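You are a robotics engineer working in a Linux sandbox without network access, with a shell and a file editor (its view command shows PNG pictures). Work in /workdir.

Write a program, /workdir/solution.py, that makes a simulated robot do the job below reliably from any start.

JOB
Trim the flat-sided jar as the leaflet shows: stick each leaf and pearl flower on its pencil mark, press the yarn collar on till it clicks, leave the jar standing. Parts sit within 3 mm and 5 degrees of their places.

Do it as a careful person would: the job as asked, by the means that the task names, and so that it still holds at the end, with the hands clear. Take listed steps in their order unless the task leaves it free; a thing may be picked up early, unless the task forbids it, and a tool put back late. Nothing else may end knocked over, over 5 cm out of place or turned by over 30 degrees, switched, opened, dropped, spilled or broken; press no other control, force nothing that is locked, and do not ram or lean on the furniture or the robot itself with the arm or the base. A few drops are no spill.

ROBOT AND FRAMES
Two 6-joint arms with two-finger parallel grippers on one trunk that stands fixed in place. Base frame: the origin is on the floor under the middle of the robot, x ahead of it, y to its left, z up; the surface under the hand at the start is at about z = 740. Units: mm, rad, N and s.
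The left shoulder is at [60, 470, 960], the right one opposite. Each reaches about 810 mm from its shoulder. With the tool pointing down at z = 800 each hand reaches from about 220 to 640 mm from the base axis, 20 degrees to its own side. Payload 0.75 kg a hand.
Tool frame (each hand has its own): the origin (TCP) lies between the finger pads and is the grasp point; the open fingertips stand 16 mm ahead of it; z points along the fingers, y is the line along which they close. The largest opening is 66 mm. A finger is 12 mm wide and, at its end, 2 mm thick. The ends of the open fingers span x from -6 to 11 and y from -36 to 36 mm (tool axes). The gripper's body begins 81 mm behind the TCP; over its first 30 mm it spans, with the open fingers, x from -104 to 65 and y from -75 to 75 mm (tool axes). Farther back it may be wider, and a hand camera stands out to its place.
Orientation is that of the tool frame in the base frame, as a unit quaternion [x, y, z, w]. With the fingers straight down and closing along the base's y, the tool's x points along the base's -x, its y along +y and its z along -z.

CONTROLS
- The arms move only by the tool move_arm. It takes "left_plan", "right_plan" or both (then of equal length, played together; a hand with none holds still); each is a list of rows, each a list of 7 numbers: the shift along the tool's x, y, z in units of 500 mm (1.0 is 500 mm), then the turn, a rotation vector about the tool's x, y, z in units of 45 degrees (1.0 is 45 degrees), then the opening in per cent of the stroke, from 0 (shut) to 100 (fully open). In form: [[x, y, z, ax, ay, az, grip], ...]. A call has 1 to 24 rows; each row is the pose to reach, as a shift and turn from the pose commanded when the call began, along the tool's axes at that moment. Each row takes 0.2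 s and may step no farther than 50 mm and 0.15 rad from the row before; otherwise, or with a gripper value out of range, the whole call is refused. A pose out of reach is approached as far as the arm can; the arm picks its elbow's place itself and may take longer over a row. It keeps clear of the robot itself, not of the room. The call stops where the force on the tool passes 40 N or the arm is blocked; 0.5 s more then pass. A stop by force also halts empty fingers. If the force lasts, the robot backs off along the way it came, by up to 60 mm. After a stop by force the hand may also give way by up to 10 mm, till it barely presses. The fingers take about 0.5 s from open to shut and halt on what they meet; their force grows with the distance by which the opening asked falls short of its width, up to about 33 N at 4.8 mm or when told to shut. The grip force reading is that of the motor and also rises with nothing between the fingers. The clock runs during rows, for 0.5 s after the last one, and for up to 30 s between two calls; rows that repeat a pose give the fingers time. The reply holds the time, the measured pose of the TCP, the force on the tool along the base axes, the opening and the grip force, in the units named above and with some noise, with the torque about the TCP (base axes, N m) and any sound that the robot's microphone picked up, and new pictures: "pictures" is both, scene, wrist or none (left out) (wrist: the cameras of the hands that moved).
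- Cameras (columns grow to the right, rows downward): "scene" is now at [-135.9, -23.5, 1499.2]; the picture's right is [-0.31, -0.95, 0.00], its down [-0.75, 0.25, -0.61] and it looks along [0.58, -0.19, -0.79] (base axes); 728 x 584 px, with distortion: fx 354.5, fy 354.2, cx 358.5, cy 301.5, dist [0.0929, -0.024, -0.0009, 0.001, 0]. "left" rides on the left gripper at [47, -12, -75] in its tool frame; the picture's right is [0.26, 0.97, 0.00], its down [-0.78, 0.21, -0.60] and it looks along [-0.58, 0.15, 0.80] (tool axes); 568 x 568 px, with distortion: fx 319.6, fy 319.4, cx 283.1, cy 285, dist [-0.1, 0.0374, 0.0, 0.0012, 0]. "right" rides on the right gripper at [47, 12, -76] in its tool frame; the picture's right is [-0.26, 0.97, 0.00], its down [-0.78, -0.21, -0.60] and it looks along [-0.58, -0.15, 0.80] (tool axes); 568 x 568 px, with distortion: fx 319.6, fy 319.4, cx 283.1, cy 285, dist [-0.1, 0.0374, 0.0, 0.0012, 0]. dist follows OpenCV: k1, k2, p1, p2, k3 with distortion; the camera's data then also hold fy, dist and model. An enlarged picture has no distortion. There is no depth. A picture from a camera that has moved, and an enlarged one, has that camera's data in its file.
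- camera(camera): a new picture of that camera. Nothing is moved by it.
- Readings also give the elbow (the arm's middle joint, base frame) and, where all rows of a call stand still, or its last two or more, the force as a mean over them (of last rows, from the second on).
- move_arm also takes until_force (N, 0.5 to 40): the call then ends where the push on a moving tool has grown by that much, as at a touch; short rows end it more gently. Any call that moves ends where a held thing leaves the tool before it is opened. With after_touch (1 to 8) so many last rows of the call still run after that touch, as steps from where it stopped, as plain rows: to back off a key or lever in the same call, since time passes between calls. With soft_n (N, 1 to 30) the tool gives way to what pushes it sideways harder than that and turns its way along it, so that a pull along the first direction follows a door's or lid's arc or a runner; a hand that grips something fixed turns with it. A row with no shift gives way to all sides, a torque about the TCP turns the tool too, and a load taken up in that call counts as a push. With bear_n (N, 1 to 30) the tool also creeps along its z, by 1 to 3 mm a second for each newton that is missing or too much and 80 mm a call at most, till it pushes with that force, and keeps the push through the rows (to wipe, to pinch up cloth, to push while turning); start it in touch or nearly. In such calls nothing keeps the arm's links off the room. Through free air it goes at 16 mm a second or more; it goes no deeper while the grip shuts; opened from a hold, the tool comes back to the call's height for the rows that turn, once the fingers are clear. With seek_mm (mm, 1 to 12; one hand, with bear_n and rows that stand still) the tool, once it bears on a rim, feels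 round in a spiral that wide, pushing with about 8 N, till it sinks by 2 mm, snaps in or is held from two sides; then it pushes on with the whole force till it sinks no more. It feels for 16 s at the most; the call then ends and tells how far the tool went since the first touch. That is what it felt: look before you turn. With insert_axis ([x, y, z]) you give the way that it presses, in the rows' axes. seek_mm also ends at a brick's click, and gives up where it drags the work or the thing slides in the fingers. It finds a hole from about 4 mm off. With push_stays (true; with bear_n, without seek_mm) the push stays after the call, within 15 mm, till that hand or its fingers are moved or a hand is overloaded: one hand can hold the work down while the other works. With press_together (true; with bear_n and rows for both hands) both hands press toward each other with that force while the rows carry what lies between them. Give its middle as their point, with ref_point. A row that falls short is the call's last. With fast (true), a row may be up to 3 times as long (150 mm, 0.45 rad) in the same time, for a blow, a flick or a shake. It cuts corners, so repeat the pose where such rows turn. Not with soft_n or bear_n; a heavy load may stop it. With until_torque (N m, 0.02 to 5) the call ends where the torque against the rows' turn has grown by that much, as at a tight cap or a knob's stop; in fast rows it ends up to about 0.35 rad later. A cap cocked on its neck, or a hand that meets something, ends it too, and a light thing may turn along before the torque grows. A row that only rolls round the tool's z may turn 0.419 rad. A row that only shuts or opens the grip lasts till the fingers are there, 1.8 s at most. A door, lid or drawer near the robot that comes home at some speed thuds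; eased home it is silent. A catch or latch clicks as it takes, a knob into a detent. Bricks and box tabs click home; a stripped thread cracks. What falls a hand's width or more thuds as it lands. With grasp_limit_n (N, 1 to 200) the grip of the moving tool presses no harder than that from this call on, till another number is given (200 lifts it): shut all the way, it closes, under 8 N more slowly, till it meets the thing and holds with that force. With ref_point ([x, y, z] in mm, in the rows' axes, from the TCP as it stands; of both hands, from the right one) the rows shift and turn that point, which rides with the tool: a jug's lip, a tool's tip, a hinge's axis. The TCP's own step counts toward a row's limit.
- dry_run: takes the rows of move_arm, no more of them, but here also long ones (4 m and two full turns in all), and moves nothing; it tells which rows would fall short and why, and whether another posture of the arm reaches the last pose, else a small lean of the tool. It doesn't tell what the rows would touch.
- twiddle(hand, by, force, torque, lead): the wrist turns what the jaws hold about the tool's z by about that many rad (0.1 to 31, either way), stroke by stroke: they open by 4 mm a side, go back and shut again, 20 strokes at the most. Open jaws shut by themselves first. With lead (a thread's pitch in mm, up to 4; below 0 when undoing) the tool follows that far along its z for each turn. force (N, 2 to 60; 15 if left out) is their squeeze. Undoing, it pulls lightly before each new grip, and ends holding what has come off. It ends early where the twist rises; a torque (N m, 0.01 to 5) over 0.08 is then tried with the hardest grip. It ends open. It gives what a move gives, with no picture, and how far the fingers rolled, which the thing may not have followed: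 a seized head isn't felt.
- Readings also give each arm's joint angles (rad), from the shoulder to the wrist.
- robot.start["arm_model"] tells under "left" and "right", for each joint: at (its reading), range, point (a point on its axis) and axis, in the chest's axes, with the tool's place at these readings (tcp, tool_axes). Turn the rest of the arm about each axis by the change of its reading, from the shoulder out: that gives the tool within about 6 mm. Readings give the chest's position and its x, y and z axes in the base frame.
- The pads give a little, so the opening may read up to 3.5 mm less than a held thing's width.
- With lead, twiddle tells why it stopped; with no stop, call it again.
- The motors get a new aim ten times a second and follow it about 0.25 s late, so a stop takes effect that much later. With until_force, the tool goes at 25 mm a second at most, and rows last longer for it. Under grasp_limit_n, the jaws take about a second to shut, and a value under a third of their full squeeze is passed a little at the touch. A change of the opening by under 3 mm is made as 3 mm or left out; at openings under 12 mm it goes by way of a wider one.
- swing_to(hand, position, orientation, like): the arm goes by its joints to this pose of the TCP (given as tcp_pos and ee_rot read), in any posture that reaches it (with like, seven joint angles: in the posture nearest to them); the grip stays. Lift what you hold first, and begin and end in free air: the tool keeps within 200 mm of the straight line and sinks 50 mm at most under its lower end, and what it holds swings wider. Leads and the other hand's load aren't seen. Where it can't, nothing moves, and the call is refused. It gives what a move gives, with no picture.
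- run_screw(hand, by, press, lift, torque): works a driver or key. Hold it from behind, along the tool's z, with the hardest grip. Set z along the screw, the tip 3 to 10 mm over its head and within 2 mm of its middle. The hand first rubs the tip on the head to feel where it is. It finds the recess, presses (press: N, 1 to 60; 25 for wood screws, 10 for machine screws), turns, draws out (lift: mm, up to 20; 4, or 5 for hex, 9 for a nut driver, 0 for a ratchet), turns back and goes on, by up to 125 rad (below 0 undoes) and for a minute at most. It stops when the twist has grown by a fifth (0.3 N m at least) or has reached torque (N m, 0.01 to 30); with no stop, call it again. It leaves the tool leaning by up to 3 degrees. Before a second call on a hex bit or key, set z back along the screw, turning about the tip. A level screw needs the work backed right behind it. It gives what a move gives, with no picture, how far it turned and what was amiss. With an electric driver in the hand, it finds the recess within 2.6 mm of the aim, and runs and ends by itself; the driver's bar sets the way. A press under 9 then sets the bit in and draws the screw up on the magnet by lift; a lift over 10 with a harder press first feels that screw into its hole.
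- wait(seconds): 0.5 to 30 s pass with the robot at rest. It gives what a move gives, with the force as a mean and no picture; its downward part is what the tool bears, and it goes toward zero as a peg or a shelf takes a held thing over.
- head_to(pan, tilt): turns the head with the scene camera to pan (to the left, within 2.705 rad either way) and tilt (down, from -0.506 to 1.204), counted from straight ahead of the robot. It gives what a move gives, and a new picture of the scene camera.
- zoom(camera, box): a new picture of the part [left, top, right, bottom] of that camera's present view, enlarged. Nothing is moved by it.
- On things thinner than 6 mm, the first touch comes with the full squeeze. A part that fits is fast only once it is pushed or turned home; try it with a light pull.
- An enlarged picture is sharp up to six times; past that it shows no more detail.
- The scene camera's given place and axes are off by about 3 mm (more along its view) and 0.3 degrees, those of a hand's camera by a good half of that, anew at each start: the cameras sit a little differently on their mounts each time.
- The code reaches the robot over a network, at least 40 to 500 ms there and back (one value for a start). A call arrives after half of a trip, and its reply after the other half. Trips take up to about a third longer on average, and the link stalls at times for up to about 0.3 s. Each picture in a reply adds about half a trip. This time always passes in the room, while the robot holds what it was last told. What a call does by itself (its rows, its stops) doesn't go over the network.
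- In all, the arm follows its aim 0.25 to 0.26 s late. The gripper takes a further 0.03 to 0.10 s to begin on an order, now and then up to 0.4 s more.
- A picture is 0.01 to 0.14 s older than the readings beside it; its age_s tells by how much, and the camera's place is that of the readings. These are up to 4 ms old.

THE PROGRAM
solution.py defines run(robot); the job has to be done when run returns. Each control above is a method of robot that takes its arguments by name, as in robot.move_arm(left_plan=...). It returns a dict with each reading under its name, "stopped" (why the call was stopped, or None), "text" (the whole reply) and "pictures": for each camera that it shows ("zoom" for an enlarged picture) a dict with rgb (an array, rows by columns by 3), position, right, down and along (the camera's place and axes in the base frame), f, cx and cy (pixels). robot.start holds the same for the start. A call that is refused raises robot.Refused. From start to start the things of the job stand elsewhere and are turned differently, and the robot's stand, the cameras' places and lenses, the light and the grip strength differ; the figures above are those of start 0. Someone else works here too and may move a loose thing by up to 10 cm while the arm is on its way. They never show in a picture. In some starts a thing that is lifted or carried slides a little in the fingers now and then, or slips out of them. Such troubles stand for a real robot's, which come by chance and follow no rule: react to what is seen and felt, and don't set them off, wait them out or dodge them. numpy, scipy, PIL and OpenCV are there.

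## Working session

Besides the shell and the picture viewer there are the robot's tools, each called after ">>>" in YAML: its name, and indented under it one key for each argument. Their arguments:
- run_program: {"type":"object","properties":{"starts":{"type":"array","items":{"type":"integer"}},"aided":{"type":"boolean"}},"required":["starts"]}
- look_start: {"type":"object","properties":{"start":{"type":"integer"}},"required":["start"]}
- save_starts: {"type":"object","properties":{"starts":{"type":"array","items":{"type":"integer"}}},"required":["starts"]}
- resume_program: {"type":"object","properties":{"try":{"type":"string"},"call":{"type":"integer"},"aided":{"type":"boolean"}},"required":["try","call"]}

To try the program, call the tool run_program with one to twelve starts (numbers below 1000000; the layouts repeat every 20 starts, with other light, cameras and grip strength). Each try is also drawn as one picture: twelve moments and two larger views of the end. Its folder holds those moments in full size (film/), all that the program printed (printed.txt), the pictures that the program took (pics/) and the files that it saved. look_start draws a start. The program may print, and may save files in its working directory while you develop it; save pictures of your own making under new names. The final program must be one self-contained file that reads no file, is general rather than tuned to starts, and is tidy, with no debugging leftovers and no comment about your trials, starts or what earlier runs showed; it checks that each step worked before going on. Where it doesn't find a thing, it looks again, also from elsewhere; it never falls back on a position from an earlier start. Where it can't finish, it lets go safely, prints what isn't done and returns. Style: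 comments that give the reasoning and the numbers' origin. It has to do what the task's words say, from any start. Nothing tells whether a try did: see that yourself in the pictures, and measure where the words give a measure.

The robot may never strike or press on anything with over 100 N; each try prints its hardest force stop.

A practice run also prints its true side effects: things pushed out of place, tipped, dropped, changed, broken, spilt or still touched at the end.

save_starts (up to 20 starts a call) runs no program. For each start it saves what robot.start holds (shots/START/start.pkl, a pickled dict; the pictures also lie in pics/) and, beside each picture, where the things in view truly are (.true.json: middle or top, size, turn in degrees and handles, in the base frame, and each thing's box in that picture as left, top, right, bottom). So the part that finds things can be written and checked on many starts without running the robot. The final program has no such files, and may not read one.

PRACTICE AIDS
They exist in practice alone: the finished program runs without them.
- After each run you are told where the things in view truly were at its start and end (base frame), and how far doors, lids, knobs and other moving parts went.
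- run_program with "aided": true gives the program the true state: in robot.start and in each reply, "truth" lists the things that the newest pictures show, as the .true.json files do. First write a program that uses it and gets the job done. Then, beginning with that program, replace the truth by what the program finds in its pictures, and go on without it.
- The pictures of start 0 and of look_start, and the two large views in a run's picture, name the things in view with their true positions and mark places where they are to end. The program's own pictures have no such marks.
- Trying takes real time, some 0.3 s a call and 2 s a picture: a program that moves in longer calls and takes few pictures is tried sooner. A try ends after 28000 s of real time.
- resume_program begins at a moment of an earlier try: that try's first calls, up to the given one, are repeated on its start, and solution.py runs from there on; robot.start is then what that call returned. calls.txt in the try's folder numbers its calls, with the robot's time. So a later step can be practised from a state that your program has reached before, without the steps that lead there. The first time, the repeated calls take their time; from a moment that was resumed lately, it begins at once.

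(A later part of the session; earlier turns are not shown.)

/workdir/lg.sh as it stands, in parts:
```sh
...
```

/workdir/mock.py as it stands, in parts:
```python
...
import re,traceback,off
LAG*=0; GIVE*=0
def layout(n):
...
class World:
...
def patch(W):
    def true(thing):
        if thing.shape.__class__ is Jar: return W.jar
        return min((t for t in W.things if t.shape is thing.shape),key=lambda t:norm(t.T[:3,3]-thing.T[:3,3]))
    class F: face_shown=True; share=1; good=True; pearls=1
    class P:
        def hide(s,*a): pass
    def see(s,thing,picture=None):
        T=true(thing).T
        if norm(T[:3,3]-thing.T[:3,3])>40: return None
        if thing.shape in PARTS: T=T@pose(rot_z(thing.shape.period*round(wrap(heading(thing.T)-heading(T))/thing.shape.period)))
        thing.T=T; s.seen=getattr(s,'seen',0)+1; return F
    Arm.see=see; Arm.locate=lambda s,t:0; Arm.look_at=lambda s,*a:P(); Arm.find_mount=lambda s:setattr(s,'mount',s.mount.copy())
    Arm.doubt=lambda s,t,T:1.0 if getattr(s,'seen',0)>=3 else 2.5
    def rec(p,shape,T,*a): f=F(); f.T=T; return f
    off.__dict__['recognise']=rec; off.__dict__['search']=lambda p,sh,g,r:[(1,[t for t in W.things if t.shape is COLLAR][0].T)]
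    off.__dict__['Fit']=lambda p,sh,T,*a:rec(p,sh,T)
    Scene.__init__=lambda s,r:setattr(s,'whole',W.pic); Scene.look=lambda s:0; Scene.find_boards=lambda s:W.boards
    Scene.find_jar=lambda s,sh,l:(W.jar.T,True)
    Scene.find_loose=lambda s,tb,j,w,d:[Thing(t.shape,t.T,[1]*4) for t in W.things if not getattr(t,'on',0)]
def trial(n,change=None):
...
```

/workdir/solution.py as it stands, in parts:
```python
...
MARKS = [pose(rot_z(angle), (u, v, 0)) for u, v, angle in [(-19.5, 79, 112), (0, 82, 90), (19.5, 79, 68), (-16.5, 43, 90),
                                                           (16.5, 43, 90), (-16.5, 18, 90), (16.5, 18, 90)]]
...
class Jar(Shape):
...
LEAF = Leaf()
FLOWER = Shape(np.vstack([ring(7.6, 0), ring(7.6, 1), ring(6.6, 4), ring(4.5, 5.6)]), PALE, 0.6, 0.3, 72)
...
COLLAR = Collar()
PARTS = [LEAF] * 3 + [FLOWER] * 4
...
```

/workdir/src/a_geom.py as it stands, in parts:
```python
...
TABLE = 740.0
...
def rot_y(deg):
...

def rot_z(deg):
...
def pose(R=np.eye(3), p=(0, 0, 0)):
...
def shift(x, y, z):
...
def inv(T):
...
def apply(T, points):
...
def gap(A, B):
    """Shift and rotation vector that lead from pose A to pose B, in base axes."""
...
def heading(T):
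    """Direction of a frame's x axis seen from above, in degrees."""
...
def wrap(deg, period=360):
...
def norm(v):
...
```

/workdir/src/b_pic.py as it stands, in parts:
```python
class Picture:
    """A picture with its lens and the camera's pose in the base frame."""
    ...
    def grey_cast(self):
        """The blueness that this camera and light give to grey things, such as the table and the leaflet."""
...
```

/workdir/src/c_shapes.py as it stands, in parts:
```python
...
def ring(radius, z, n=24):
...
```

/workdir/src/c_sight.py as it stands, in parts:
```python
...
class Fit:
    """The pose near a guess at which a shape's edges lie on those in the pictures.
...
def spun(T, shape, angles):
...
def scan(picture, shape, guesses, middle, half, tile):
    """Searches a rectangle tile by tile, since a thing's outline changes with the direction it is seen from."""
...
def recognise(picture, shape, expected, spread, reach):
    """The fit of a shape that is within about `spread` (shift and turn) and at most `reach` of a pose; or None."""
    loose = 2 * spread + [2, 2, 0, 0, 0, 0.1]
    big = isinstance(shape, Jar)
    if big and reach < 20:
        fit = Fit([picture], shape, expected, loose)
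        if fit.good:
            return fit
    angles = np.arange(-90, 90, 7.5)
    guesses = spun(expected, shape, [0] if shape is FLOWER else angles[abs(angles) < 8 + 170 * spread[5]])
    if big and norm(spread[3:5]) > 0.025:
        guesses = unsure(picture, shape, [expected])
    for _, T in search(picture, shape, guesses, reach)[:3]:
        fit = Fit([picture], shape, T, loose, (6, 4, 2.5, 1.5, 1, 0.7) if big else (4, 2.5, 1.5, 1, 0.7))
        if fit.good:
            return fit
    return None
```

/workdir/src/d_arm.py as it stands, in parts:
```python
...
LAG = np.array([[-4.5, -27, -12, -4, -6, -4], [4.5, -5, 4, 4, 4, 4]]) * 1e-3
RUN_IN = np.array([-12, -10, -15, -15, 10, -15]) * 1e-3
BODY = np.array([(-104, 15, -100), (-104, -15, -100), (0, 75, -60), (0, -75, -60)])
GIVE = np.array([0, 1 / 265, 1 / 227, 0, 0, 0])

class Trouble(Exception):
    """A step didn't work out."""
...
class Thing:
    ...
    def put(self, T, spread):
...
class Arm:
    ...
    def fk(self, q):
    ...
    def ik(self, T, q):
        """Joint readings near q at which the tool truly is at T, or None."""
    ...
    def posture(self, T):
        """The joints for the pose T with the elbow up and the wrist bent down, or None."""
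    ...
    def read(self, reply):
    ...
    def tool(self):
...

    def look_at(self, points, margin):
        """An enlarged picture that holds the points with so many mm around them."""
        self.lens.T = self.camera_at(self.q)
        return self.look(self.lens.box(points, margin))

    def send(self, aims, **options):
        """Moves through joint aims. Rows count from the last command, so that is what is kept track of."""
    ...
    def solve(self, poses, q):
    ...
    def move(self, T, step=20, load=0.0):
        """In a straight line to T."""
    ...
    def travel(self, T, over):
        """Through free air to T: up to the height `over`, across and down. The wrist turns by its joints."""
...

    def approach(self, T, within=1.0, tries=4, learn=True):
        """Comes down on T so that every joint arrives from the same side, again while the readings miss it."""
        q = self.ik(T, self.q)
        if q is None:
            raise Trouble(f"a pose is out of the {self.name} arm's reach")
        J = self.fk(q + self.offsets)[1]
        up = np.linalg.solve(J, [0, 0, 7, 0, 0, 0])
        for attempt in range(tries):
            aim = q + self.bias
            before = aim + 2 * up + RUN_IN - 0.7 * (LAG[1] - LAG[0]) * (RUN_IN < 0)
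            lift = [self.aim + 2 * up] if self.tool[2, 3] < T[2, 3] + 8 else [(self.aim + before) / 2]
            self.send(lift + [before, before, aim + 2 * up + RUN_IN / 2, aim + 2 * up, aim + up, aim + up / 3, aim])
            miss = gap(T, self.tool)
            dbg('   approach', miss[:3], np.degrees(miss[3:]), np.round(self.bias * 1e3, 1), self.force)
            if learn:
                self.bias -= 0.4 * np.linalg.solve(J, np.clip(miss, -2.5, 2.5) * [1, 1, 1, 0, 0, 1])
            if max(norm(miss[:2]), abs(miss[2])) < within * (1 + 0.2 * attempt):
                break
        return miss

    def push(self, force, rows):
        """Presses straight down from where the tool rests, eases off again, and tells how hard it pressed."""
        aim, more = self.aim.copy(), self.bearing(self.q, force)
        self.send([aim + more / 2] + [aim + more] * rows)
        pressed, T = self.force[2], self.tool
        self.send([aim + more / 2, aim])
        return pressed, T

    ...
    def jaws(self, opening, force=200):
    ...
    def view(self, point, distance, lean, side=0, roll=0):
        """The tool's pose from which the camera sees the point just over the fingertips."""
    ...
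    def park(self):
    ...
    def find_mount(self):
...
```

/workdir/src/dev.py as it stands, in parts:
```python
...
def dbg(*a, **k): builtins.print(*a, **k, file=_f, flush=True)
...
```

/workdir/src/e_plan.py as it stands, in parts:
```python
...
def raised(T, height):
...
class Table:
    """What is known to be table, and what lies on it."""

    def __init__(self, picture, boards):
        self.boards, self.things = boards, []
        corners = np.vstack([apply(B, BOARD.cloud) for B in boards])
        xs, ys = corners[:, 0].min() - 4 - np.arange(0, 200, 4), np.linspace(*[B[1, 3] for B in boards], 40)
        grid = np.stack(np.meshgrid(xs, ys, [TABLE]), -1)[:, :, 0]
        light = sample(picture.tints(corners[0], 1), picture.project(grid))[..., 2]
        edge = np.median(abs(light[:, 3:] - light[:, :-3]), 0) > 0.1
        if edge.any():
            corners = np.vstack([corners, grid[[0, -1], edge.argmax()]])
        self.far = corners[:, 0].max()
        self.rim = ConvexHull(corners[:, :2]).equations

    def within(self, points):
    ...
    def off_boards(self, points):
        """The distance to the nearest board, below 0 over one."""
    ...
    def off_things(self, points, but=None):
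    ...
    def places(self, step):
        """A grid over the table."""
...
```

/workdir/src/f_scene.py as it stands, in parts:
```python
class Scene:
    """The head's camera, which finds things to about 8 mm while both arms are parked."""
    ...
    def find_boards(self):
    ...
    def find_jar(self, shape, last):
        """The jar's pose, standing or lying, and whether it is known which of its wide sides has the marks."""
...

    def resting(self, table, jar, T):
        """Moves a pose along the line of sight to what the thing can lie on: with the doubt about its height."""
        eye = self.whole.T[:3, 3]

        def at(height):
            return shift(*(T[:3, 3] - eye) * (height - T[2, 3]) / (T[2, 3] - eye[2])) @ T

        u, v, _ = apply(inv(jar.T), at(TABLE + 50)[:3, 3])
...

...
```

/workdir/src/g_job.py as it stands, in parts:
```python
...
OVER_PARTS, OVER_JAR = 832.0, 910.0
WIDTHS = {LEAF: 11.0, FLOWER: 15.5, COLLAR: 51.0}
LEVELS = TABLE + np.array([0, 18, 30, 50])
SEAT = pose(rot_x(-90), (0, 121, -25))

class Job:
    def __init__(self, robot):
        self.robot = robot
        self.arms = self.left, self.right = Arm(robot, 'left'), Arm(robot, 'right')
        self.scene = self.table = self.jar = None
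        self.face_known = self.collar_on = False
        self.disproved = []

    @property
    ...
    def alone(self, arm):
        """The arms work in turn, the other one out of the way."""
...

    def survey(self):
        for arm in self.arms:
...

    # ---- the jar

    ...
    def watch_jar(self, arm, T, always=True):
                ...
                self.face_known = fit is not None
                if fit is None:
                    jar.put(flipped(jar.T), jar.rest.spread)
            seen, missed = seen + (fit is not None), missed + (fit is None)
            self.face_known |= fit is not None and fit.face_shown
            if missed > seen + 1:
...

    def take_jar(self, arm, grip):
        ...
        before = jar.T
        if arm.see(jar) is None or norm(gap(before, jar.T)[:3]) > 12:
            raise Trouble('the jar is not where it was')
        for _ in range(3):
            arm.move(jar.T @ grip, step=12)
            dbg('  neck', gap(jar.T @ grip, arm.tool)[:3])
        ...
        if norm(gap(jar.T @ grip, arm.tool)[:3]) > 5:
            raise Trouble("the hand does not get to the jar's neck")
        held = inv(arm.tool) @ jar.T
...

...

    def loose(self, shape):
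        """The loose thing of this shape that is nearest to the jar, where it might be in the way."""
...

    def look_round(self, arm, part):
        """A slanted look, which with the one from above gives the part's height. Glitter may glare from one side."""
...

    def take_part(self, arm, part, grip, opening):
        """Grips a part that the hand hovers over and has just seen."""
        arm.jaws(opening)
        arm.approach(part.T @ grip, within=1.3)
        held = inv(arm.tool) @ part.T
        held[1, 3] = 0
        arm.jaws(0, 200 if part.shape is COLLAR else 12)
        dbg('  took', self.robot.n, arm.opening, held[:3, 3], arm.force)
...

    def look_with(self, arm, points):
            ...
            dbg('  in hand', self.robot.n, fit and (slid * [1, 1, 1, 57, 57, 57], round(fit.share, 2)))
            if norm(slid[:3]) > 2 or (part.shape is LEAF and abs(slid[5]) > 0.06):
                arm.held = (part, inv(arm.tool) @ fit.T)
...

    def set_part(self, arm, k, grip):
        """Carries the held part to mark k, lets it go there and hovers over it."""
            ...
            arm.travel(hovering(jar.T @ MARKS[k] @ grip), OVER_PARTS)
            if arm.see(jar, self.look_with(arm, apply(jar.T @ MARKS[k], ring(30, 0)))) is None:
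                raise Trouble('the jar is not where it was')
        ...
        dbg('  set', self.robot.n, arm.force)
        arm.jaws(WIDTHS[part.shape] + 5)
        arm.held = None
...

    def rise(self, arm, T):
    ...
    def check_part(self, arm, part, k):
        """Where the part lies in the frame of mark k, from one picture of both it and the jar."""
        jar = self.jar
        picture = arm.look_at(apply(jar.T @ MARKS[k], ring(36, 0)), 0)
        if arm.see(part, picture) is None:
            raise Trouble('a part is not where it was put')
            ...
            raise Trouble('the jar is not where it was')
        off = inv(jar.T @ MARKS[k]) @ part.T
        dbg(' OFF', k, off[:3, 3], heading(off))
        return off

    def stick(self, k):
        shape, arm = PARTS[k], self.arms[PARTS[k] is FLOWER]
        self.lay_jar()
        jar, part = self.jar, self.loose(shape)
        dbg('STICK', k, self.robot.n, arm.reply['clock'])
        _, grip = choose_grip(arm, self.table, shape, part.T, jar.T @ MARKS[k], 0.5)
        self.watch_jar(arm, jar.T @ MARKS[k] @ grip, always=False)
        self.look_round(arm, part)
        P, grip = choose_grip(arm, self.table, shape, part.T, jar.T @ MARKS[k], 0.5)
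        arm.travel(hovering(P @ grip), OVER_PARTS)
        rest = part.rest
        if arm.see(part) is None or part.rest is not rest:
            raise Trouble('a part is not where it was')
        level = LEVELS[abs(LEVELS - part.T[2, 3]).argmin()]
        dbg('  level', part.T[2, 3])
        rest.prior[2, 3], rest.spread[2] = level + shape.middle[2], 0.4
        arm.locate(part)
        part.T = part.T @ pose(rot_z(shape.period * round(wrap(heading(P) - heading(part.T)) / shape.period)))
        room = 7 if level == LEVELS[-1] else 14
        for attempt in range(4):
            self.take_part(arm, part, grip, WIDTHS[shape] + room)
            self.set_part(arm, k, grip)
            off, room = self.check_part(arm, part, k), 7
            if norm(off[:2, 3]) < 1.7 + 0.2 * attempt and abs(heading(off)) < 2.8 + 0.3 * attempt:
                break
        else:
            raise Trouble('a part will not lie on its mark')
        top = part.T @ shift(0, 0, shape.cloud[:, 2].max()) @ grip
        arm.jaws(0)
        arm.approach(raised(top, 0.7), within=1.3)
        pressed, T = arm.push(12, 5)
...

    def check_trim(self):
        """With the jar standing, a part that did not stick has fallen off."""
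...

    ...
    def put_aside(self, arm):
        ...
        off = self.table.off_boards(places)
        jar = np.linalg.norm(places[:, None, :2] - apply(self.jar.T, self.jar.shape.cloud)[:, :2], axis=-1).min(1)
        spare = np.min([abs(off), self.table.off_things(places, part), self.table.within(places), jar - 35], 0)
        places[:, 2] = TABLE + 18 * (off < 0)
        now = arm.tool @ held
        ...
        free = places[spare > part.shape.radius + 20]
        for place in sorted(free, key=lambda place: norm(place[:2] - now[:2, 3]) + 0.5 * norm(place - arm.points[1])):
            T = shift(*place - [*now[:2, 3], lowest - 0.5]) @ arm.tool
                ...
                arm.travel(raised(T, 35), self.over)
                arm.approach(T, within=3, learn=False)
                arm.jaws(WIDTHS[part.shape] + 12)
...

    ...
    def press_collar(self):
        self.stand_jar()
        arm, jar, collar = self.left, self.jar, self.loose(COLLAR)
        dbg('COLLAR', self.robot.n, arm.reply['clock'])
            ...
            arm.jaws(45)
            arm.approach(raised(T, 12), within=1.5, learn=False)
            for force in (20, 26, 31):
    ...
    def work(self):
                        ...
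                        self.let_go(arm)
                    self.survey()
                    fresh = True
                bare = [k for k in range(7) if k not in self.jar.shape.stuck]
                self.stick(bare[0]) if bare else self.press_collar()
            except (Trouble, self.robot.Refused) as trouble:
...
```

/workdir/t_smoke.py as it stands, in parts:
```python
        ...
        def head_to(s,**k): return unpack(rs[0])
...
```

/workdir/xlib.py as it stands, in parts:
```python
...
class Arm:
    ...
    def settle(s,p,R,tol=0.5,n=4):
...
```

```bash
cd /workdir && grep -h 'over collar' runs/0*/dbg.txt | tr '\n' '|'; python3 - <<'E'
def sub(f,old,new):
    s=open(f).read(); assert s.count(old)==1,(f,old,s.count(old)); open(f,'w').write(s.replace(old,new))
def between(f,a,b,new):
    s=open(f).read(); i=s.index(a); j=s.index(b,i) if b else len(s); open(f,'w').write(s[:i]+new+s[j:])
A='src/d_arm.py'; J='src/g_job.py'; S='src/f_scene.py'
sub(A,"GIVE = np.array(","DRIFT = np.array([-0.9, 0, 0])\nGIVE = np.array(")
between(A,"    def approach(","    def push(",'''    def settle(self, T):
        """Moves to T in straight lines, aiming off by what the readings miss it by; tells how far off it ends."""
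        aim = raised(T, 2.5)
        for _ in range(5):
            self.move(aim, step=12)
            miss = gap(T, self.tool)[:3]
            dbg('  settle', miss, self.force)
            if norm(miss) < 2 or norm(self.force) > 14:
                break
            aim = shift(*-0.6 * miss) @ aim
        return norm(miss)

    def approach(self, T, within=1.0):
        """Comes down on T so that every joint arrives from the same side, again while the readings miss it.
        Gives the pose that the tool has come to, and whether it rests on something short of T."""
        q = self.ik(shift(*-DRIFT) @ T, self.q)
        if q is None:
            raise Trouble(f"a pose is out of the {self.name} arm's reach")
        J = self.fk(q + self.offsets)[1]
        up = np.linalg.solve(J, [0, 0, 7, 0, 0, 0])
        for attempt in range(4):
            aim = q + self.bias
            before = aim + 2 * up + RUN_IN - 0.7 * (LAG[1] - LAG[0]) * (RUN_IN < 0)
            lift = [self.aim + 2 * up] if self.tool[2, 3] < T[2, 3] + 8 else [(self.aim + before) / 2]
            self.send(lift + [before, before, aim + 2 * up + RUN_IN / 2, aim + 2 * up, aim + up, aim + up / 3, aim])
            reached = shift(*DRIFT) @ self.tool
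            miss = gap(T, reached)
            dbg('   approach', miss[:3], np.degrees(miss[3:]), np.round(self.bias * 1e3, 1), self.force)
            blocked = miss[2] > 1.8 and self.force[2] > 6
            if not blocked:
                self.bias -= 0.4 * np.linalg.solve(J, np.clip(miss, -2.5, 2.5) * [1, 1, 1, 0, 0, 1])
            if max(norm(miss[:2]), abs(miss[2])) < within * (1 + 0.2 * attempt) or (blocked and attempt):
                break
        return reached, blocked

''')
sub('src/c_sight.py',"    if big and reach < 20:\n","    if big and reach < 25:\n")
sub(J,"norm(gap(before, jar.T)[:3]) > 12:","norm(gap(before, jar.T)[:3]) > 6:")
between(J,"        for _ in range(3):\n            arm.move(jar.T @ grip, step=12)","            raise Trouble(\"the hand does not get","        if arm.settle(jar.T @ grip) > 5:\n")
between(J,"    def loose(","    def look_round(",'''    def loose(self, shape, place):
        """The loose thing of this shape that is nearest to its place. The hands look for what the head can't see."""
        table, jar = self.table, self.jar
        spots = sorted(table.places(130), key=lambda spot: norm(spot - jar.T[:3, 3]))
        while not any(thing.shape is shape for thing in table.things):
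            if not spots:
                raise Trouble('a part is not to be seen')
            spot = spots.pop(0) + [0, 0, TABLE + 15]
            arm = self.left if spot[1] > 0 else self.right
            V = arm.view(spot, 270, 10)
            if arm.posture(V) is not None:
                self.alone(arm).travel(V, OVER_JAR)
                find_loose(arm.look_at(spot, 115), spot[:2], 115, table, jar, {shape: 1})
        return min((thing for thing in table.things if thing.shape is shape), key=lambda thing: norm(gap(thing.T, place)[:2]))

''')
between(J,"        arm.approach(part.T @ grip, within=1.3)\n","        held[1, 3] = 0\n        arm.jaws(0, 200 if",'''        reached, blocked = arm.approach(part.T @ grip, within=1.3)
        if blocked:
            raise Trouble('the fingers came down on something beside a part')
        held = inv(reached) @ part.T
''')
sub(J,"if norm(slid[:3]) > 2 or (part.shape is LEAF and abs(slid[5]) > 0.06):","if norm(slid[:3]) > 2.6 or (part.shape is LEAF and abs(slid[5]) > 0.085):")
sub(J,"arm.jaws(WIDTHS[part.shape] + 5)","arm.jaws(WIDTHS[part.shape] + 4.5)")
sub(J,"        picture = arm.look_at(apply(jar.T @ MARKS[k], ring(36, 0)), 0)\n","""        jar.put(pose(jar.T[:3, :3], [*jar.T[:2, 3], TABLE + 50]), (3, 3, 0.3, 0.03))
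        picture = arm.look_at(apply(jar.T @ MARKS[k], ring(42, 0)), 0)
""")
sub(J,"ring(30, 0)))) is None","ring(34, 0)))) is None")
sub(J,"        jar, part = self.jar, self.loose(shape)\n","        jar, part = self.jar, self.loose(shape, self.jar.T @ MARKS[k])\n")
between(J,"        room = 7 if level","    def check_trim(",'''        off = inv(jar.T @ MARKS[k]) @ part.T
        if norm(off[:2, 3]) < 6:
            off = self.check_part(arm, part, k)
        for tries, (far, turned) in enumerate(GOOD_ENOUGH, 1):
            if norm(off[:2, 3]) < far and abs(wrap(heading(off), shape.period)) < turned:
                break
            if tries == len(GOOD_ENOUGH):
                raise Trouble('a part will not lie on its mark')
            self.distrust_neighbours(part)
            self.take_part(arm, part, grip, WIDTHS[shape] + (4.5 if part.T[2, 3] > TABLE + 40 else 14))
            self.set_part(arm, k, grip)
            off = self.check_part(arm, part, k)
        self.press_part(arm, part, k, grip)

    def distrust_neighbours(self, part):
        """A finger that goes between two leaves can shear the stuck one off, so that one is to be pressed again."""
        self.doubted |= {k for k, T in self.jar.shape.stuck.items() if norm(gap(self.jar.T @ T, part.T)[:3]) < 22.5}

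    def press_part(self, arm, part, k, grip):
        top = part.T @ shift(0, 0, part.shape.cloud[:, 2].max()) @ grip
        arm.jaws(0)
        arm.approach(raised(top, 0.7), within=1.3)
        pressed, T = arm.push(12, 5)
        dbg('  pressed', self.robot.n, pressed, gap(top, T)[:3], arm.heard)
        self.rise(arm, top)
        off = self.check_part(arm, part, k)
        if pressed < 6 or abs(gap(top, T)[2]) > 3.5:
            raise Trouble('a part was not pressed on')
        if norm(off[:2, 3]) > 2.9 or abs(wrap(heading(off), part.shape.period)) > 4.8:
            raise Trouble('a part slid from its mark when it was pressed')
        self.jar.shape.stuck[k] = MARKS[k] @ off
        self.table.things.remove(part)

''')
sub(J,"SEAT = pose(","GOOD_ENOUGH = [(2.6, 4.2), (2.0, 3.2), (2.2, 3.5), (2.4, 3.8), (2.5, 4.0)]\nSEAT = pose(")
sub(J,"        self.disproved = []\n","        self.doubted, self.disproved, self.posts = set(), [], []\n")
between(J,"    def survey(self):","    # ---- the jar",'''    def survey(self, pan):
        for arm in self.arms:
            arm.park()
        for arm in self.arms:
            if arm.mount is arm.given_mount:
                arm.find_mount()
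        scene = Scene(self.robot, pan)
        self.table = table = Table(scene.whole, scene.find_boards(), self.disproved)
        shape = self.jar.shape if self.jar else Jar()
        J, self.face_known = scene.find_jar(shape, self.jar and self.jar.T)
        self.jar = Thing(shape, J, (6, 6, 0.3, 0.04))
        left = [part for k, part in enumerate(PARTS) if k not in shape.stuck]
        scene.find_loose(table, self.jar, {COLLAR: int(not self.collar_on), LEAF: left.count(LEAF), FLOWER: left.count(FLOWER)})
        self.posts = self.posts or [thing.T[:2, 3] for thing in table.things if thing.shape in PARTS]
        dbg('SURVEY', self.robot.n, J[:3, 3], heading(J), self.face_known, [(t.shape.kind, t.T[:3, 3].round().tolist()) for t in self.table.things])

''')
sub(J,"self.scene = self.table = self.jar = None","self.table = self.jar = None")
sub(J,"                    self.survey()\n","                    self.survey(pan=(0, 0.15, -0.15)[len(troubles) % 3])\n")
sub(J,"""                bare = [k for k in range(7) if k not in self.jar.shape.stuck]
""","""                if self.doubted and not any(thing.T[2, 3] > TABLE + 40 for thing in self.table.things):
                    self.unstick(self.doubted.pop())
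                bare = [k for k in range(7) if k not in self.jar.shape.stuck]
""")
sub(J,"    def press_part(",'''    def unstick(self, k):
        self.table.things.append(Thing(PARTS[k], self.jar.T @ self.jar.shape.stuck.pop(k), (3, 3, 0.3, 0.15)))

    def press_part(''')
between(J,"        jar = np.linalg.norm(places[:, None, :2]","        places[:, 2] = TABLE + 18",'''        taken = np.vstack([apply(self.jar.T, self.jar.shape.cloud)[:, :2], *self.posts])
        clear = np.linalg.norm(places[:, None, :2] - taken, axis=-1).min(1) - 15
        spare = np.min([abs(off), self.table.off_things(places, part), self.table.within(places), clear], 0)
''')
sub(J,"norm(place[:2] - now[:2, 3]) + 0.5 * norm(place - arm.points[1])):","norm(place[:2] - now[:2, 3]) + 0.5 * norm(place - arm.points[1]) - 10 * place[2]):")
sub(J,"arm.approach(T, within=3, learn=False)","arm.approach(T, within=3)")
sub(J,"arm.approach(raised(T, 12), within=1.5, learn=False)","arm.approach(raised(T, 12), within=1.5)")
sub(J,"""            if fit is None:
                raise Trouble('the collar is not where it was')
            dbg('  over collar', fit.T[:3, 3] - middle, fit.share)
""","""            dbg('  over collar', fit and (fit.T[:3, 3] - middle, fit.share))
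            if fit is None or norm(fit.T[:3, 3] - middle) > 5:
                raise Trouble('the collar is not where it was')
""")
sub(J,"self.left, self.jar, self.loose(COLLAR)","self.left, self.jar, self.loose(COLLAR, self.jar.T)")
sub('src/e_plan.py',"""    def __init__(self, picture, boards):
        self.boards, self.things = boards, []""","""    def __init__(self, picture, boards, disproved):
        self.boards, self.things, self.disproved = boards, [], disproved""")
between(S,"    def __init__(self, robot):","    def look_at(",'''    def __init__(self, robot, pan):
        self.robot = robot
        self.whole = Picture(robot.head_to(pan=pan, tilt=0.95)['pictures']['scene'])
        self.whole.cast = self.whole.grey_cast()

''')
between(S,"    def resting(",None,'''    def find_loose(self, table, jar, wanted):
        """Looks on the boards first, then round them, till as many loose things as are wanted are on the table."""
        left, right = (B[:2, 3] for B in table.boards)
        for middle in (left, right, (left + right) / 2 - [40, 0], left + [0, 200], right - [0, 200]):
            if len(table.things) < sum(wanted.values()):
                find_loose(self.look_at([*middle, TABLE + 25], 160), middle, 180, table, jar, wanted)


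def collar_poses():
    """The collar lying flat, or leaning on a board's edge, which tilts it by about 40 degrees."""
    return [shift(0, 0, TABLE + 20)] + [pose(rot_z(a) @ rot_y(40), (0, 0, TABLE + 22)) for a in range(0, 360, 30)]


def resting(T, eye, table, jar):
    """Moves a pose along the line of sight to what the thing can lie on: with the doubt about its height."""
    def at(height):
        return shift(*(T[:3, 3] - eye) * (height - T[2, 3]) / (T[2, 3] - eye[2])) @ T

    u, v, _ = apply(inv(jar.T), at(TABLE + 50)[:3, 3])
    if jar.T[2, 2] > 0.9 and abs(u) < 36 and 0 < v < 110:
        return at(TABLE + 50), 2
    if table.off_boards(at(TABLE + 18)[:3, 3]) < 0:
        return at(TABLE + 26), 6
    return at(TABLE), 2


def find_loose(picture, middle, half, table, jar, wanted):
    """Adds what a picture shows in a square round `middle` to the table's things, up to the numbers wanted."""
    kinds = [(COLLAR, collar_poses(), 0.25), (LEAF, spun(shift(0, 0, TABLE + 25), LEAF, range(0, 180, 12)), 0.4),
             (FLOWER, [shift(0, 0, TABLE + 25)], 0.22)]
    if jar.T[2, 2] < 0.9:
        picture.hide(apply(jar.T, jar.shape.cloud))
    for k, T in jar.shape.stuck.items():
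        picture.hide(apply(jar.T @ T, PARTS[k].cloud * 1.25))
    for shape, guesses, least in kinds:
        missing = wanted.get(shape, 0) - sum(thing.shape is shape for thing in table.things)
        for thing in table.things:
            picture.hide(apply(thing.T, thing.shape.cloud * 1.15))
        slack = 0.2 if shape is COLLAR else 0.003
        for score, T in scan(picture, shape, guesses, middle, (half, half), 120)[:30] if missing else []:
            if score < least or not missing:
                break
            fit = Fit([picture], shape, T, [3, 3, 2, slack, slack, 0.2])
            T, height = (fit.T, 6) if shape is COLLAR else resting(fit.T, picture.T[:3, 3], table, jar)
            dbg('  loose?', shape.kind, T[:3, 3], f'{score:.2f} {fit.share:.2f} {fit.pearls:.2f}') if fit.good else 0
            if (fit.good and fit.pearls > 0.035 and table.within(T[:3, 3]) > -70 and T[0, 3] < table.far + 15
                    and table.off_things(T[:3, 3]) > 0 and all(norm(T[:2, 3] - place[:2]) > 12 for place in table.disproved)):
                table.things.append(Thing(shape, T, (6, 6, height, 1.0 if shape is FLOWER else 0.1)))
                missing -= 1
''')
s=open('mock.py').read()
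s=s.replace("lambda s,r:setattr(s,'whole',W.pic); Scene.look=lambda s:0;","lambda s,r,p:setattr(s,'whole',W.pic);").replace("lambda s,tb,j,w,d:[Thing(t.shape,t.T,[1]*4) for t in W.things if not getattr(t,'on',0)]","lambda s,tb,j,w:tb.things.extend([Thing(t.shape,t.T,[1]*4) for t in W.things if not getattr(t,'on',0)])").replace("LAG*=0; GIVE*=0","LAG*=0; GIVE*=0; DRIFT*=0")
open('mock.py','w').write(s)
E
./mk.sh x6; python3 mock.py 0 1 5 12
```

```text
  over collar [-0.18  0.36  0.55] 0.9864864864864865|  over collar [ 5.97 -6.12  1.63] 1.0|  over collar [-0.75  0.31  1.76] 1.0|  over collar [-0.22  0.32  0.84] 1.0|0  OK 163 leaflet -113 [332.  -8.] 30 bed 362,-92,30 0s Cr[ 374. -114.] Tr Tr Cr[332.  -8.] []
1  OK 175 leaflet -150 [332.  -2.] 30 bed 356,-86,30 0s Cr[ 368. -108.] Tr Tr Cr[332.  -2.] []
5  OK 166 leaflet -150 [368.  -2.] 45 bed 416,-68,45 0s Cr[434. -86.] Tr Tr Cr[368.  -2.] []
12  OK 179 leaflet -150 [332.  -2.] 50 bed 428,-50,50 3s Cr[447. -66.] Tr Tr Cr[332.  -2.] []
```

>>> run_program:
  starts: [41,45,52,56,31,34]

```text
start 41: the program ran to its end; ended at 478 s after 270 calls; force stops 0; side effects: none; picture: runs/024_start41/film.png
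truly, at the start (base frame, mm): flat-sided jar middle [455.0, -100.0, 804.0], turned -90.0 degrees; glitter leaf middle [331.0, 141.0, 772.0], turned -86.0 degrees; glitter leaf middle [395.0, 145.0, 772.0], turned -86.0 degrees; glitter leaf middle [460.0, 150.0, 772.0], turned -86.0 degrees; large pearl flower middle [344.0, -278.0, 773.0], turned -87.0 degrees; large pearl flower middle [348.0, -353.0, 773.0], turned -70.0 degrees; large pearl flower middle [419.0, -273.0, 773.0], turned -53.0 degrees; large pearl flower middle [423.0, -348.0, 773.0], turned -36.0 degrees; yarn collar middle [271.0, 103.0, 762.0], turned -8.0 degrees; flower board middle [391.0, -320.0, 755.0], turned -87.0 degrees; leaf board middle [393.0, 180.0, 755.0], turned -86.0 degrees; jar leaflet middle [702.0, -120.0, 873.0], turned -86.0 degrees
truly, at the end (base frame, mm): flat-sided jar middle [331.0, -3.0, 804.0], turned 25.0 degrees; glitter leaf middle [325.0, -36.0, 820.0], turned 25.0 degrees; glitter leaf middle [342.0, -28.0, 823.0], turned 42.0 degrees; glitter leaf middle [360.0, -19.0, 820.0], turned -155.0 degrees; large pearl flower middle [357.0, -22.0, 785.0], turned 25.0 degrees; yarn collar middle [331.0, -3.0, 860.0], turned -12.0 degrees; flower board middle [390.0, -321.0, 755.0], turned -86.0 degrees; leaf board middle [391.0, 181.0, 755.0], turned -86.0 degrees
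The jar is trimmed.

start 45: the program ran to its end; ended at 521 s after 295 calls; force stops 0; side effects: none; picture: runs/024_start45/film.png
truly, at the start (base frame, mm): flat-sided jar middle [505.0, -150.0, 804.0], turned -90.0 degrees; glitter leaf middle [391.0, 131.0, 772.0], turned -106.0 degrees; glitter leaf middle [453.0, 113.0, 772.0], turned -106.0 degrees; glitter leaf middle [516.0, 95.0, 772.0], turned -106.0 degrees; large pearl flower middle [440.0, -368.0, 773.0], turned -91.0 degrees; large pearl flower middle [438.0, -443.0, 773.0], turned -74.0 degrees; large pearl flower middle [515.0, -370.0, 773.0], turned -57.0 degrees; large pearl flower middle [513.0, -445.0, 773.0], turned -40.0 degrees; yarn collar middle [534.0, 222.0, 766.0], turned -15.0 degrees; flower board middle [484.0, -414.0, 755.0], turned -91.0 degrees; leaf board middle [463.0, 147.0, 755.0], turned -106.0 degrees
truly, at the end (base frame, mm): flat-sided jar middle [362.0, -2.0, 804.0], turned 48.0 degrees; glitter leaf middle [368.0, -36.0, 819.0], turned 48.0 degrees; glitter leaf middle [382.0, -20.0, 822.0], turned -125.0 degrees; glitter leaf middle [395.0, -6.0, 820.0], turned 48.0 degrees; yarn collar middle [362.0, -2.0, 860.0], turned 50.0 degrees; flower board middle [482.0, -414.0, 755.0], turned -91.0 degrees; leaf board middle [458.0, 149.0, 755.0], turned -107.0 degrees
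The jar is trimmed.

start 52: the program ran to its end; ended at 536 s after 302 calls; force stops 0; side effects: none; picture: runs/024_start52/film.png
truly, at the start (base frame, mm): flat-sided jar middle [448.0, -44.0, 804.0], turned 5.0 degrees; glitter leaf middle [359.0, 343.0, 772.0], turned -100.0 degrees; glitter leaf middle [423.0, 331.0, 772.0], turned -100.0 degrees; glitter leaf middle [487.0, 320.0, 772.0], turned -100.0 degrees; large pearl flower middle [423.0, -184.0, 773.0], turned -114.0 degrees; large pearl flower middle [392.0, -252.0, 773.0], turned -97.0 degrees; large pearl flower middle [492.0, -215.0, 773.0], turned -80.0 degrees; large pearl flower middle [461.0, -283.0, 773.0], turned -63.0 degrees; yarn collar middle [564.0, 392.0, 762.0], turned 78.0 degrees; leaf board middle [430.0, 366.0, 755.0], turned -100.0 degrees; flower board middle [446.0, -243.0, 755.0], turned -114.0 degrees; jar leaflet middle [722.0, 144.0, 873.0], turned -86.0 degrees
truly, at the end (base frame, mm): flat-sided jar middle [334.0, -8.0, 804.0], turned 48.0 degrees; glitter leaf middle [367.0, -11.0, 820.0], turned -132.0 degrees; glitter leaf middle [340.0, -42.0, 820.0], turned 48.0 degrees; glitter leaf middle [354.0, -26.0, 823.0], turned 56.0 degrees; yarn collar middle [334.0, -8.0, 860.0], turned 1.0 degrees; leaf board middle [428.0, 366.0, 755.0], turned -101.0 degrees; flower board middle [445.0, -244.0, 755.0], turned -114.0 degrees
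The jar is trimmed.

start 56: the program ran to its end; ended at 409 s after 227 calls; force stops 0; side effects: none; picture: runs/024_start56/film.png
truly, at the start (base frame, mm): flat-sided jar middle [427.0, -95.0, 804.0], turned -3.0 degrees; glitter leaf middle [349.0, 271.0, 772.0], turned -105.0 degrees; glitter leaf middle [411.0, 253.0, 772.0], turned -105.0 degrees; glitter leaf middle [474.0, 236.0, 772.0], turned -105.0 degrees; large pearl flower middle [422.0, -244.0, 773.0], turned -101.0 degrees; large pearl flower middle [407.0, -317.0, 773.0], turned -84.0 degrees; large pearl flower middle [496.0, -258.0, 773.0], turned -67.0 degrees; large pearl flower middle [481.0, -332.0, 773.0], turned -50.0 degrees; yarn collar middle [509.0, 353.0, 766.0], turned -63.0 degrees; leaf board middle [421.0, 287.0, 755.0], turned -105.0 degrees; flower board middle [457.0, -296.0, 755.0], turned -101.0 degrees
truly, at the end (base frame, mm): flat-sided jar middle [321.0, -24.0, 765.0], turned 30.0 degrees; glitter leaf middle [298.0, -21.0, 792.0], turned -38.0 degrees; glitter leaf middle [312.0, -8.0, 792.0], turned -60.0 degrees; glitter leaf middle [330.0, -1.0, 792.0], turned -81.0 degrees; large pearl flower middle [317.0, -51.0, 793.0], turned -24.0 degrees; large pearl flower middle [329.0, -73.0, 793.0], turned 48.0 degrees; large pearl flower middle [345.0, -36.0, 793.0], turned 48.0 degrees; large pearl flower middle [359.0, -57.0, 793.0], turned 48.0 degrees; yarn collar middle [509.0, 353.0, 766.0], turned -63.0 degrees; leaf board middle [421.0, 287.0, 755.0], turned -105.0 degrees; flower board middle [456.0, -297.0, 755.0], turned -101.0 degrees
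Looking again: no arm can stand the jar up where it lies
Looking again: no arm can stand the jar up where it lies
Looking again: no arm can stand the jar up where it lies
Looking again: no arm can stand the jar up where it lies
Looking again: no arm can stand the jar up where it lies
Not done: the collar

start 31: the program ran to its end; ended at 716 s after 424 calls; force stops 0; side effects: none; picture: runs/024_start31/film.png
truly, at the start (base frame, mm): flat-sided jar middle [455.0, 0.0, 804.0], turned -90.0 degrees; glitter leaf middle [353.0, 254.0, 772.0], turned -96.0 degrees; glitter leaf middle [418.0, 247.0, 772.0], turned -96.0 degrees; glitter leaf middle [483.0, 241.0, 772.0], turned -96.0 degrees; large pearl flower middle [378.0, -257.0, 773.0], turned -77.0 degrees; large pearl flower middle [395.0, -330.0, 773.0], turned -60.0 degrees; large pearl flower middle [451.0, -240.0, 773.0], turned -43.0 degrees; large pearl flower middle [468.0, -313.0, 773.0], turned -26.0 degrees; yarn collar middle [548.0, 283.0, 763.0], turned -104.0 degrees; leaf board middle [422.0, 282.0, 755.0], turned -96.0 degrees; flower board middle [432.0, -291.0, 755.0], turned -77.0 degrees
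truly, at the end (base frame, mm): flat-sided jar middle [331.0, -12.0, 804.0], turned 33.0 degrees; glitter leaf middle [330.0, -44.0, 819.0], turned 33.0 degrees; glitter leaf middle [347.0, -33.0, 824.0], turned -147.0 degrees; glitter leaf middle [363.0, -23.0, 819.0], turned -147.0 degrees; yarn collar middle [620.0, 230.0, 748.0], turned -103.0 degrees; leaf board middle [418.0, 283.0, 755.0], turned -96.0 degrees; flower board middle [432.0, -291.0, 755.0], turned -77.0 degrees
Looking again: the collar is not where it was
Looking again: a part is not to be seen
Looking again: a part is not to be seen
Looking again: a part is not to be seen
Looking again: a part is not to be seen
Not done: the collar

start 34: the program ran to its end; ended at 527 s after 308 calls; force stops 0; side effects: none; picture: runs/024_start34/film.png
truly, at the start (base frame, mm): flat-sided jar middle [455.0, -150.0, 804.0], turned -90.0 degrees; glitter leaf middle [338.0, 121.0, 772.0], turned -101.0 degrees; glitter leaf middle [401.0, 108.0, 772.0], turned -101.0 degrees; glitter leaf middle [465.0, 96.0, 772.0], turned -101.0 degrees; large pearl flower middle [382.0, -359.0, 773.0], turned -89.0 degrees; large pearl flower middle [383.0, -434.0, 773.0], turned -72.0 degrees; large pearl flower middle [457.0, -358.0, 773.0], turned -55.0 degrees; large pearl flower middle [458.0, -433.0, 773.0], turned -38.0 degrees; yarn collar middle [502.0, 232.0, 763.0], turned -117.0 degrees; leaf board middle [408.0, 143.0, 755.0], turned -101.0 degrees; flower board middle [427.0, -403.0, 755.0], turned -89.0 degrees; jar leaflet middle [734.0, -135.0, 873.0], turned -81.0 degrees
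truly, at the end (base frame, mm): flat-sided jar middle [332.0, -14.0, 804.0], turned 33.0 degrees; glitter leaf middle [332.0, -47.0, 820.0], turned 33.0 degrees; glitter leaf middle [348.0, -36.0, 822.0], turned -147.0 degrees; glitter leaf middle [364.0, -26.0, 820.0], turned -147.0 degrees; yarn collar middle [332.0, -14.0, 860.0], turned 172.0 degrees; flower board middle [427.0, -403.0, 755.0], turned -89.0 degrees; leaf board middle [408.0, 143.0, 755.0], turned -101.0 degrees
The jar is trimmed.
```

```bash
cd /workdir; for r in 41 45 52 56 31 34; do echo "$r: $(./lg.sh 024_start$r | sed -E 's/\| trim[^|]*//; s/ OFF //g; s/ -?[0-9]\.[0-9]?\] /] /g' | cut -c1-900)"; done
```

```text
41: SURVEY 16 [425.9 -99.4 740.] -89.8|CARRY 22 right [360.5 -114.6 862.] 115.7|TIP 36 True right|0 [0.4 0.1] 0.1|0 [0.4 0.1] 0.2|1 [0.5 0.2] 0.4|1 [0.5 0.2] 0.4|2 [-0.4 0.4] 0.2|2 [-0.5 0.4] 0.1|3 [-0.9 1.0] -0.8|3 [-1. 1.0] -0.7|4 [1.0 0.5] -1.1|4 [1. 0.5] -0.9|5 [-0.1 0.3] -0.5|5 [-0.2 0.3] -0.4|6 [-1.6 0.8] -1.3|6 [-1.6 0.8] -1.3|TIP 201 False right|CARRY 212 right [332. -2.] 0|COLLAR 222 201.5| push 12 18.9 [0.7 0.9] | push 18 26.4 [0.8 0.7] snap| seated 269 (([-0.4, 0.7, -0.1, 0. , 0.0, 0.1]), (0.8))|END 270 478.1 [-2.2 0.1 -0.5 4.4 2.6 2.3]|
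45: SURVEY 16 [477.5 -148.1 740.] -90.0|CARRY 22 right [441.1 -72.0 862.] 140.1|TIP 40 True right|0 [-0.1 1.4] -0.1|0 [-0.0 1.5] -0.1|1 [-0.5 0.4] -0.2|1 [-0.4 0.5] -0.1|2 [0.1 0.4] 1.2|2 [0.2 0.4] 1.1|3 [-0.3 0.0] 0.7|3 [-0.5 0.0] 0.6|4 [-1.3 1.8] -1.4|4 [0.3 1.6] -1.1|4 [0.3 1.5] -0.9|5 [-2.5 1.0] -0.1|5 [-0.0 1.6] -0.0|5 [0.0 1.6] -0.0|6 [-1.6 0.3] -0.5|6 [-1.7 0.4] -0.1|TIP 240 False right|CARRY 255 right [362. -2.] 0|COLLAR 265 233.8| push 12 19.2 [1.0 1.7] snap| seated 294 (([-0.5, 0.2, 0.1, -0.0, 0.0, 0.1]), (0.8))|END 295 521.1 [0.5 -0.0 0.2 -1.3 -0.6 -2.6]|
52: SURVEY 16 [446.6 -65.9 740.] 5.0|CARRY 22 right [447.1 -66.0 862.] 45.1|TIP 43 True right|0 [0.2 0.9] -0.2|0 [0.4 1.1] -0.2|1 [0.4 -0.0] 0.0|1 [0.4 -0.1] 0.0|2 [0.8 -0.4] 0.5|2 [0.7 -0.4] 0.7|3 [-1.7 0.5] 0.0|3 [-1.8 0.5] 0.0|4 [-0.4 1.1] 0.8|4 [-0.5 1.1] 0.8|5 [-0.8 1.7] -0.1|5 [-0.8 1.8] 0.0|6 [-2.2 2.1] 0.2|6 [0.4 0.7] -0.0|6 [0.4 0.6] 0.0|TIP 235 False right|CARRY 248 right [332. -2.] 0|COLLAR 258 245.8| push 12 17.0 [-0.1 0.5] | push 18 24.4 [0.0 0.4] snap| seated 301 (([0.1, 0.5, -1.2, 0.0, -0.0, -0.0]), (0.8))|END 302 535.4 [-1.2 0.0 -0.1 3.5 1.4 -1.9]|
56: SURVEY 16 [429.9 -69.6 740.] 177.1| see 0 NOT FOUND 18 [429.9 -69.6 740.] [16.1 18.4 17.1]|CARRY 23 right [374.5 -101.6 862.] 33.4|TIP 37 True right|0 [-1.7 -0.3] -0.0|0 [-1.7 -0.2] 0.1|1 [-0.4 -0.5] 0.5|1 [-0.4 -0.2] 0.4|2 [-0.4 0.7] 1.5|2 [-0.3 0.7] 1.3|3 [-0.0 0.7] -0.3|3 [-0.0 0.7] -0.4|4 [-1.4 1.4] -0.1|4 [-1.6 1.4] -0.2|5 [-0.4 0.8] -0.2|5 [-0.5 0.7] -0.0|6 [-1.7 -0.1] -0.4|6 [-1.7 -0.1] -0.4|TROUBLE 213 no arm can stand the jar up where it lies|SURVEY 218 [353.3 -79.0 790.] 30.4|TROUBLE 218 no arm can stand the jar up where it lies|SURVEY 221 [353.8 -79.2 790.] 30.4|TROUBLE 221 no arm can stand the jar up where it lies|SURVEY 224 [353.3 -79.0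 790.] 30.4|TROUBLE 224 no arm can stand the jar up where it lies|SURVEY 227 [353.2 -79. 790.] 30.4|TROUBLE 227 no arm can stand the jar up where it lies|END 227 221.7 [-0.7 0.0 0. 2. -0.9 2.0]|
31: SURVEY 16 [432.2 6.7 740.] -90.1|CARRY 22 right [382.3 -100.4 862.] 125.0|TIP 34 True right|0 [-0.8 -0.3] -0.0|0 [-0.9 -0.4] -0.0|1 [1.0 -1.4] -3.0|1 [1.1 -1.3] -2.9|2 [-0.0 -1.7] 0.7|2 [-0.2 -1.8] 0.5|3 [-2.5 -1.0] 0.0|3 [-0.2 -1.4] 0.2|3 [-0.3 -1.5] 0.2|4 [-1.1 -1.1] 0.9|4 [-1.1 -1.2] 0.7|5 [-2.7 -0.4] 0.3|5 [0.5 -0.6] 0.2|5 [0.4 -0.7] 0.2|6 [-2.7 -1.2] 0.2|6 [0.3 -0.5] 0.7|6 [0.2 -0.3] 0.6|TIP 245 False right|CARRY 258 right [332. -2.] 0|COLLAR 268 230.2|TROUBLE 282 the collar is not where it was|SURVEY 291 [344.4 -25.3 740.] 33.1| trim 293 [(0, (1.0), 1.0), (1, (1.0), 1.0), (2, (0.9), 1.0), (3, (0.9), (0.1)), (4, (0.9), (0.0)), (5, (0.9), (0.0)), (6, (0.9), (0.0))]|TROUBLE 318 a part is not to be seen|SURVEY 326 [346.3 -26.2 740.] 33.1| trim 328 [(0, (1.0), 1.0), (1, (1.0), 1.0), (2, (0.9), 1.0), (3, (0.9), (0.0)), (4, (0.9), (0.0)), (5, (0.9), (0.0)), (6, (0.9), (0.0))]|TROUBLE 353 
34: SURVEY 16 [425.4 -148.1 740.] -89.9|CARRY 22 right [376.3 -118.4 862.] 124.6|TIP 34 True right|0 [-0.4 -0.9] -0.0|0 [-0.6 -1.1] 0.0|1 [-0.5 -2.0] 0.7|1 [-0.1 -0.9] -0.1|1 [-0.2 -1.0] -0.1|0 [-0.7 -1.1] -0.2|0 [-0.7 -1.1] -0.1|2 [0.2 -1.0] 0.6|2 [0.2 -1.0] 0.7|3 [-1.8 0.0] 0.1|3 [-1.9 -0.] 0.1|4 [-2.5 -0.2] -0.5|4 [1.0 -0.2] -0.0|4 [1.1 -0.2] 0.1|5 [-0.6 -1.1] -0.0|5 [-0.7 -1.0] 0.0|6 [-0.8 -1.2] -0.2|6 [-0.7 -1.0] -0.0|TIP 243 False right|CARRY 254 right [326. -14.] 0|COLLAR 264 228.9| push 12 16.1 [-0.3 0.2] snap| seated 306 (([1.1, 1.0, 0.5, 0.0, -0. , 0.0]), (0.8))|END 308 526.7 [2.3 0.3 -0.2 -5.1 0.0 2.9]|
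```

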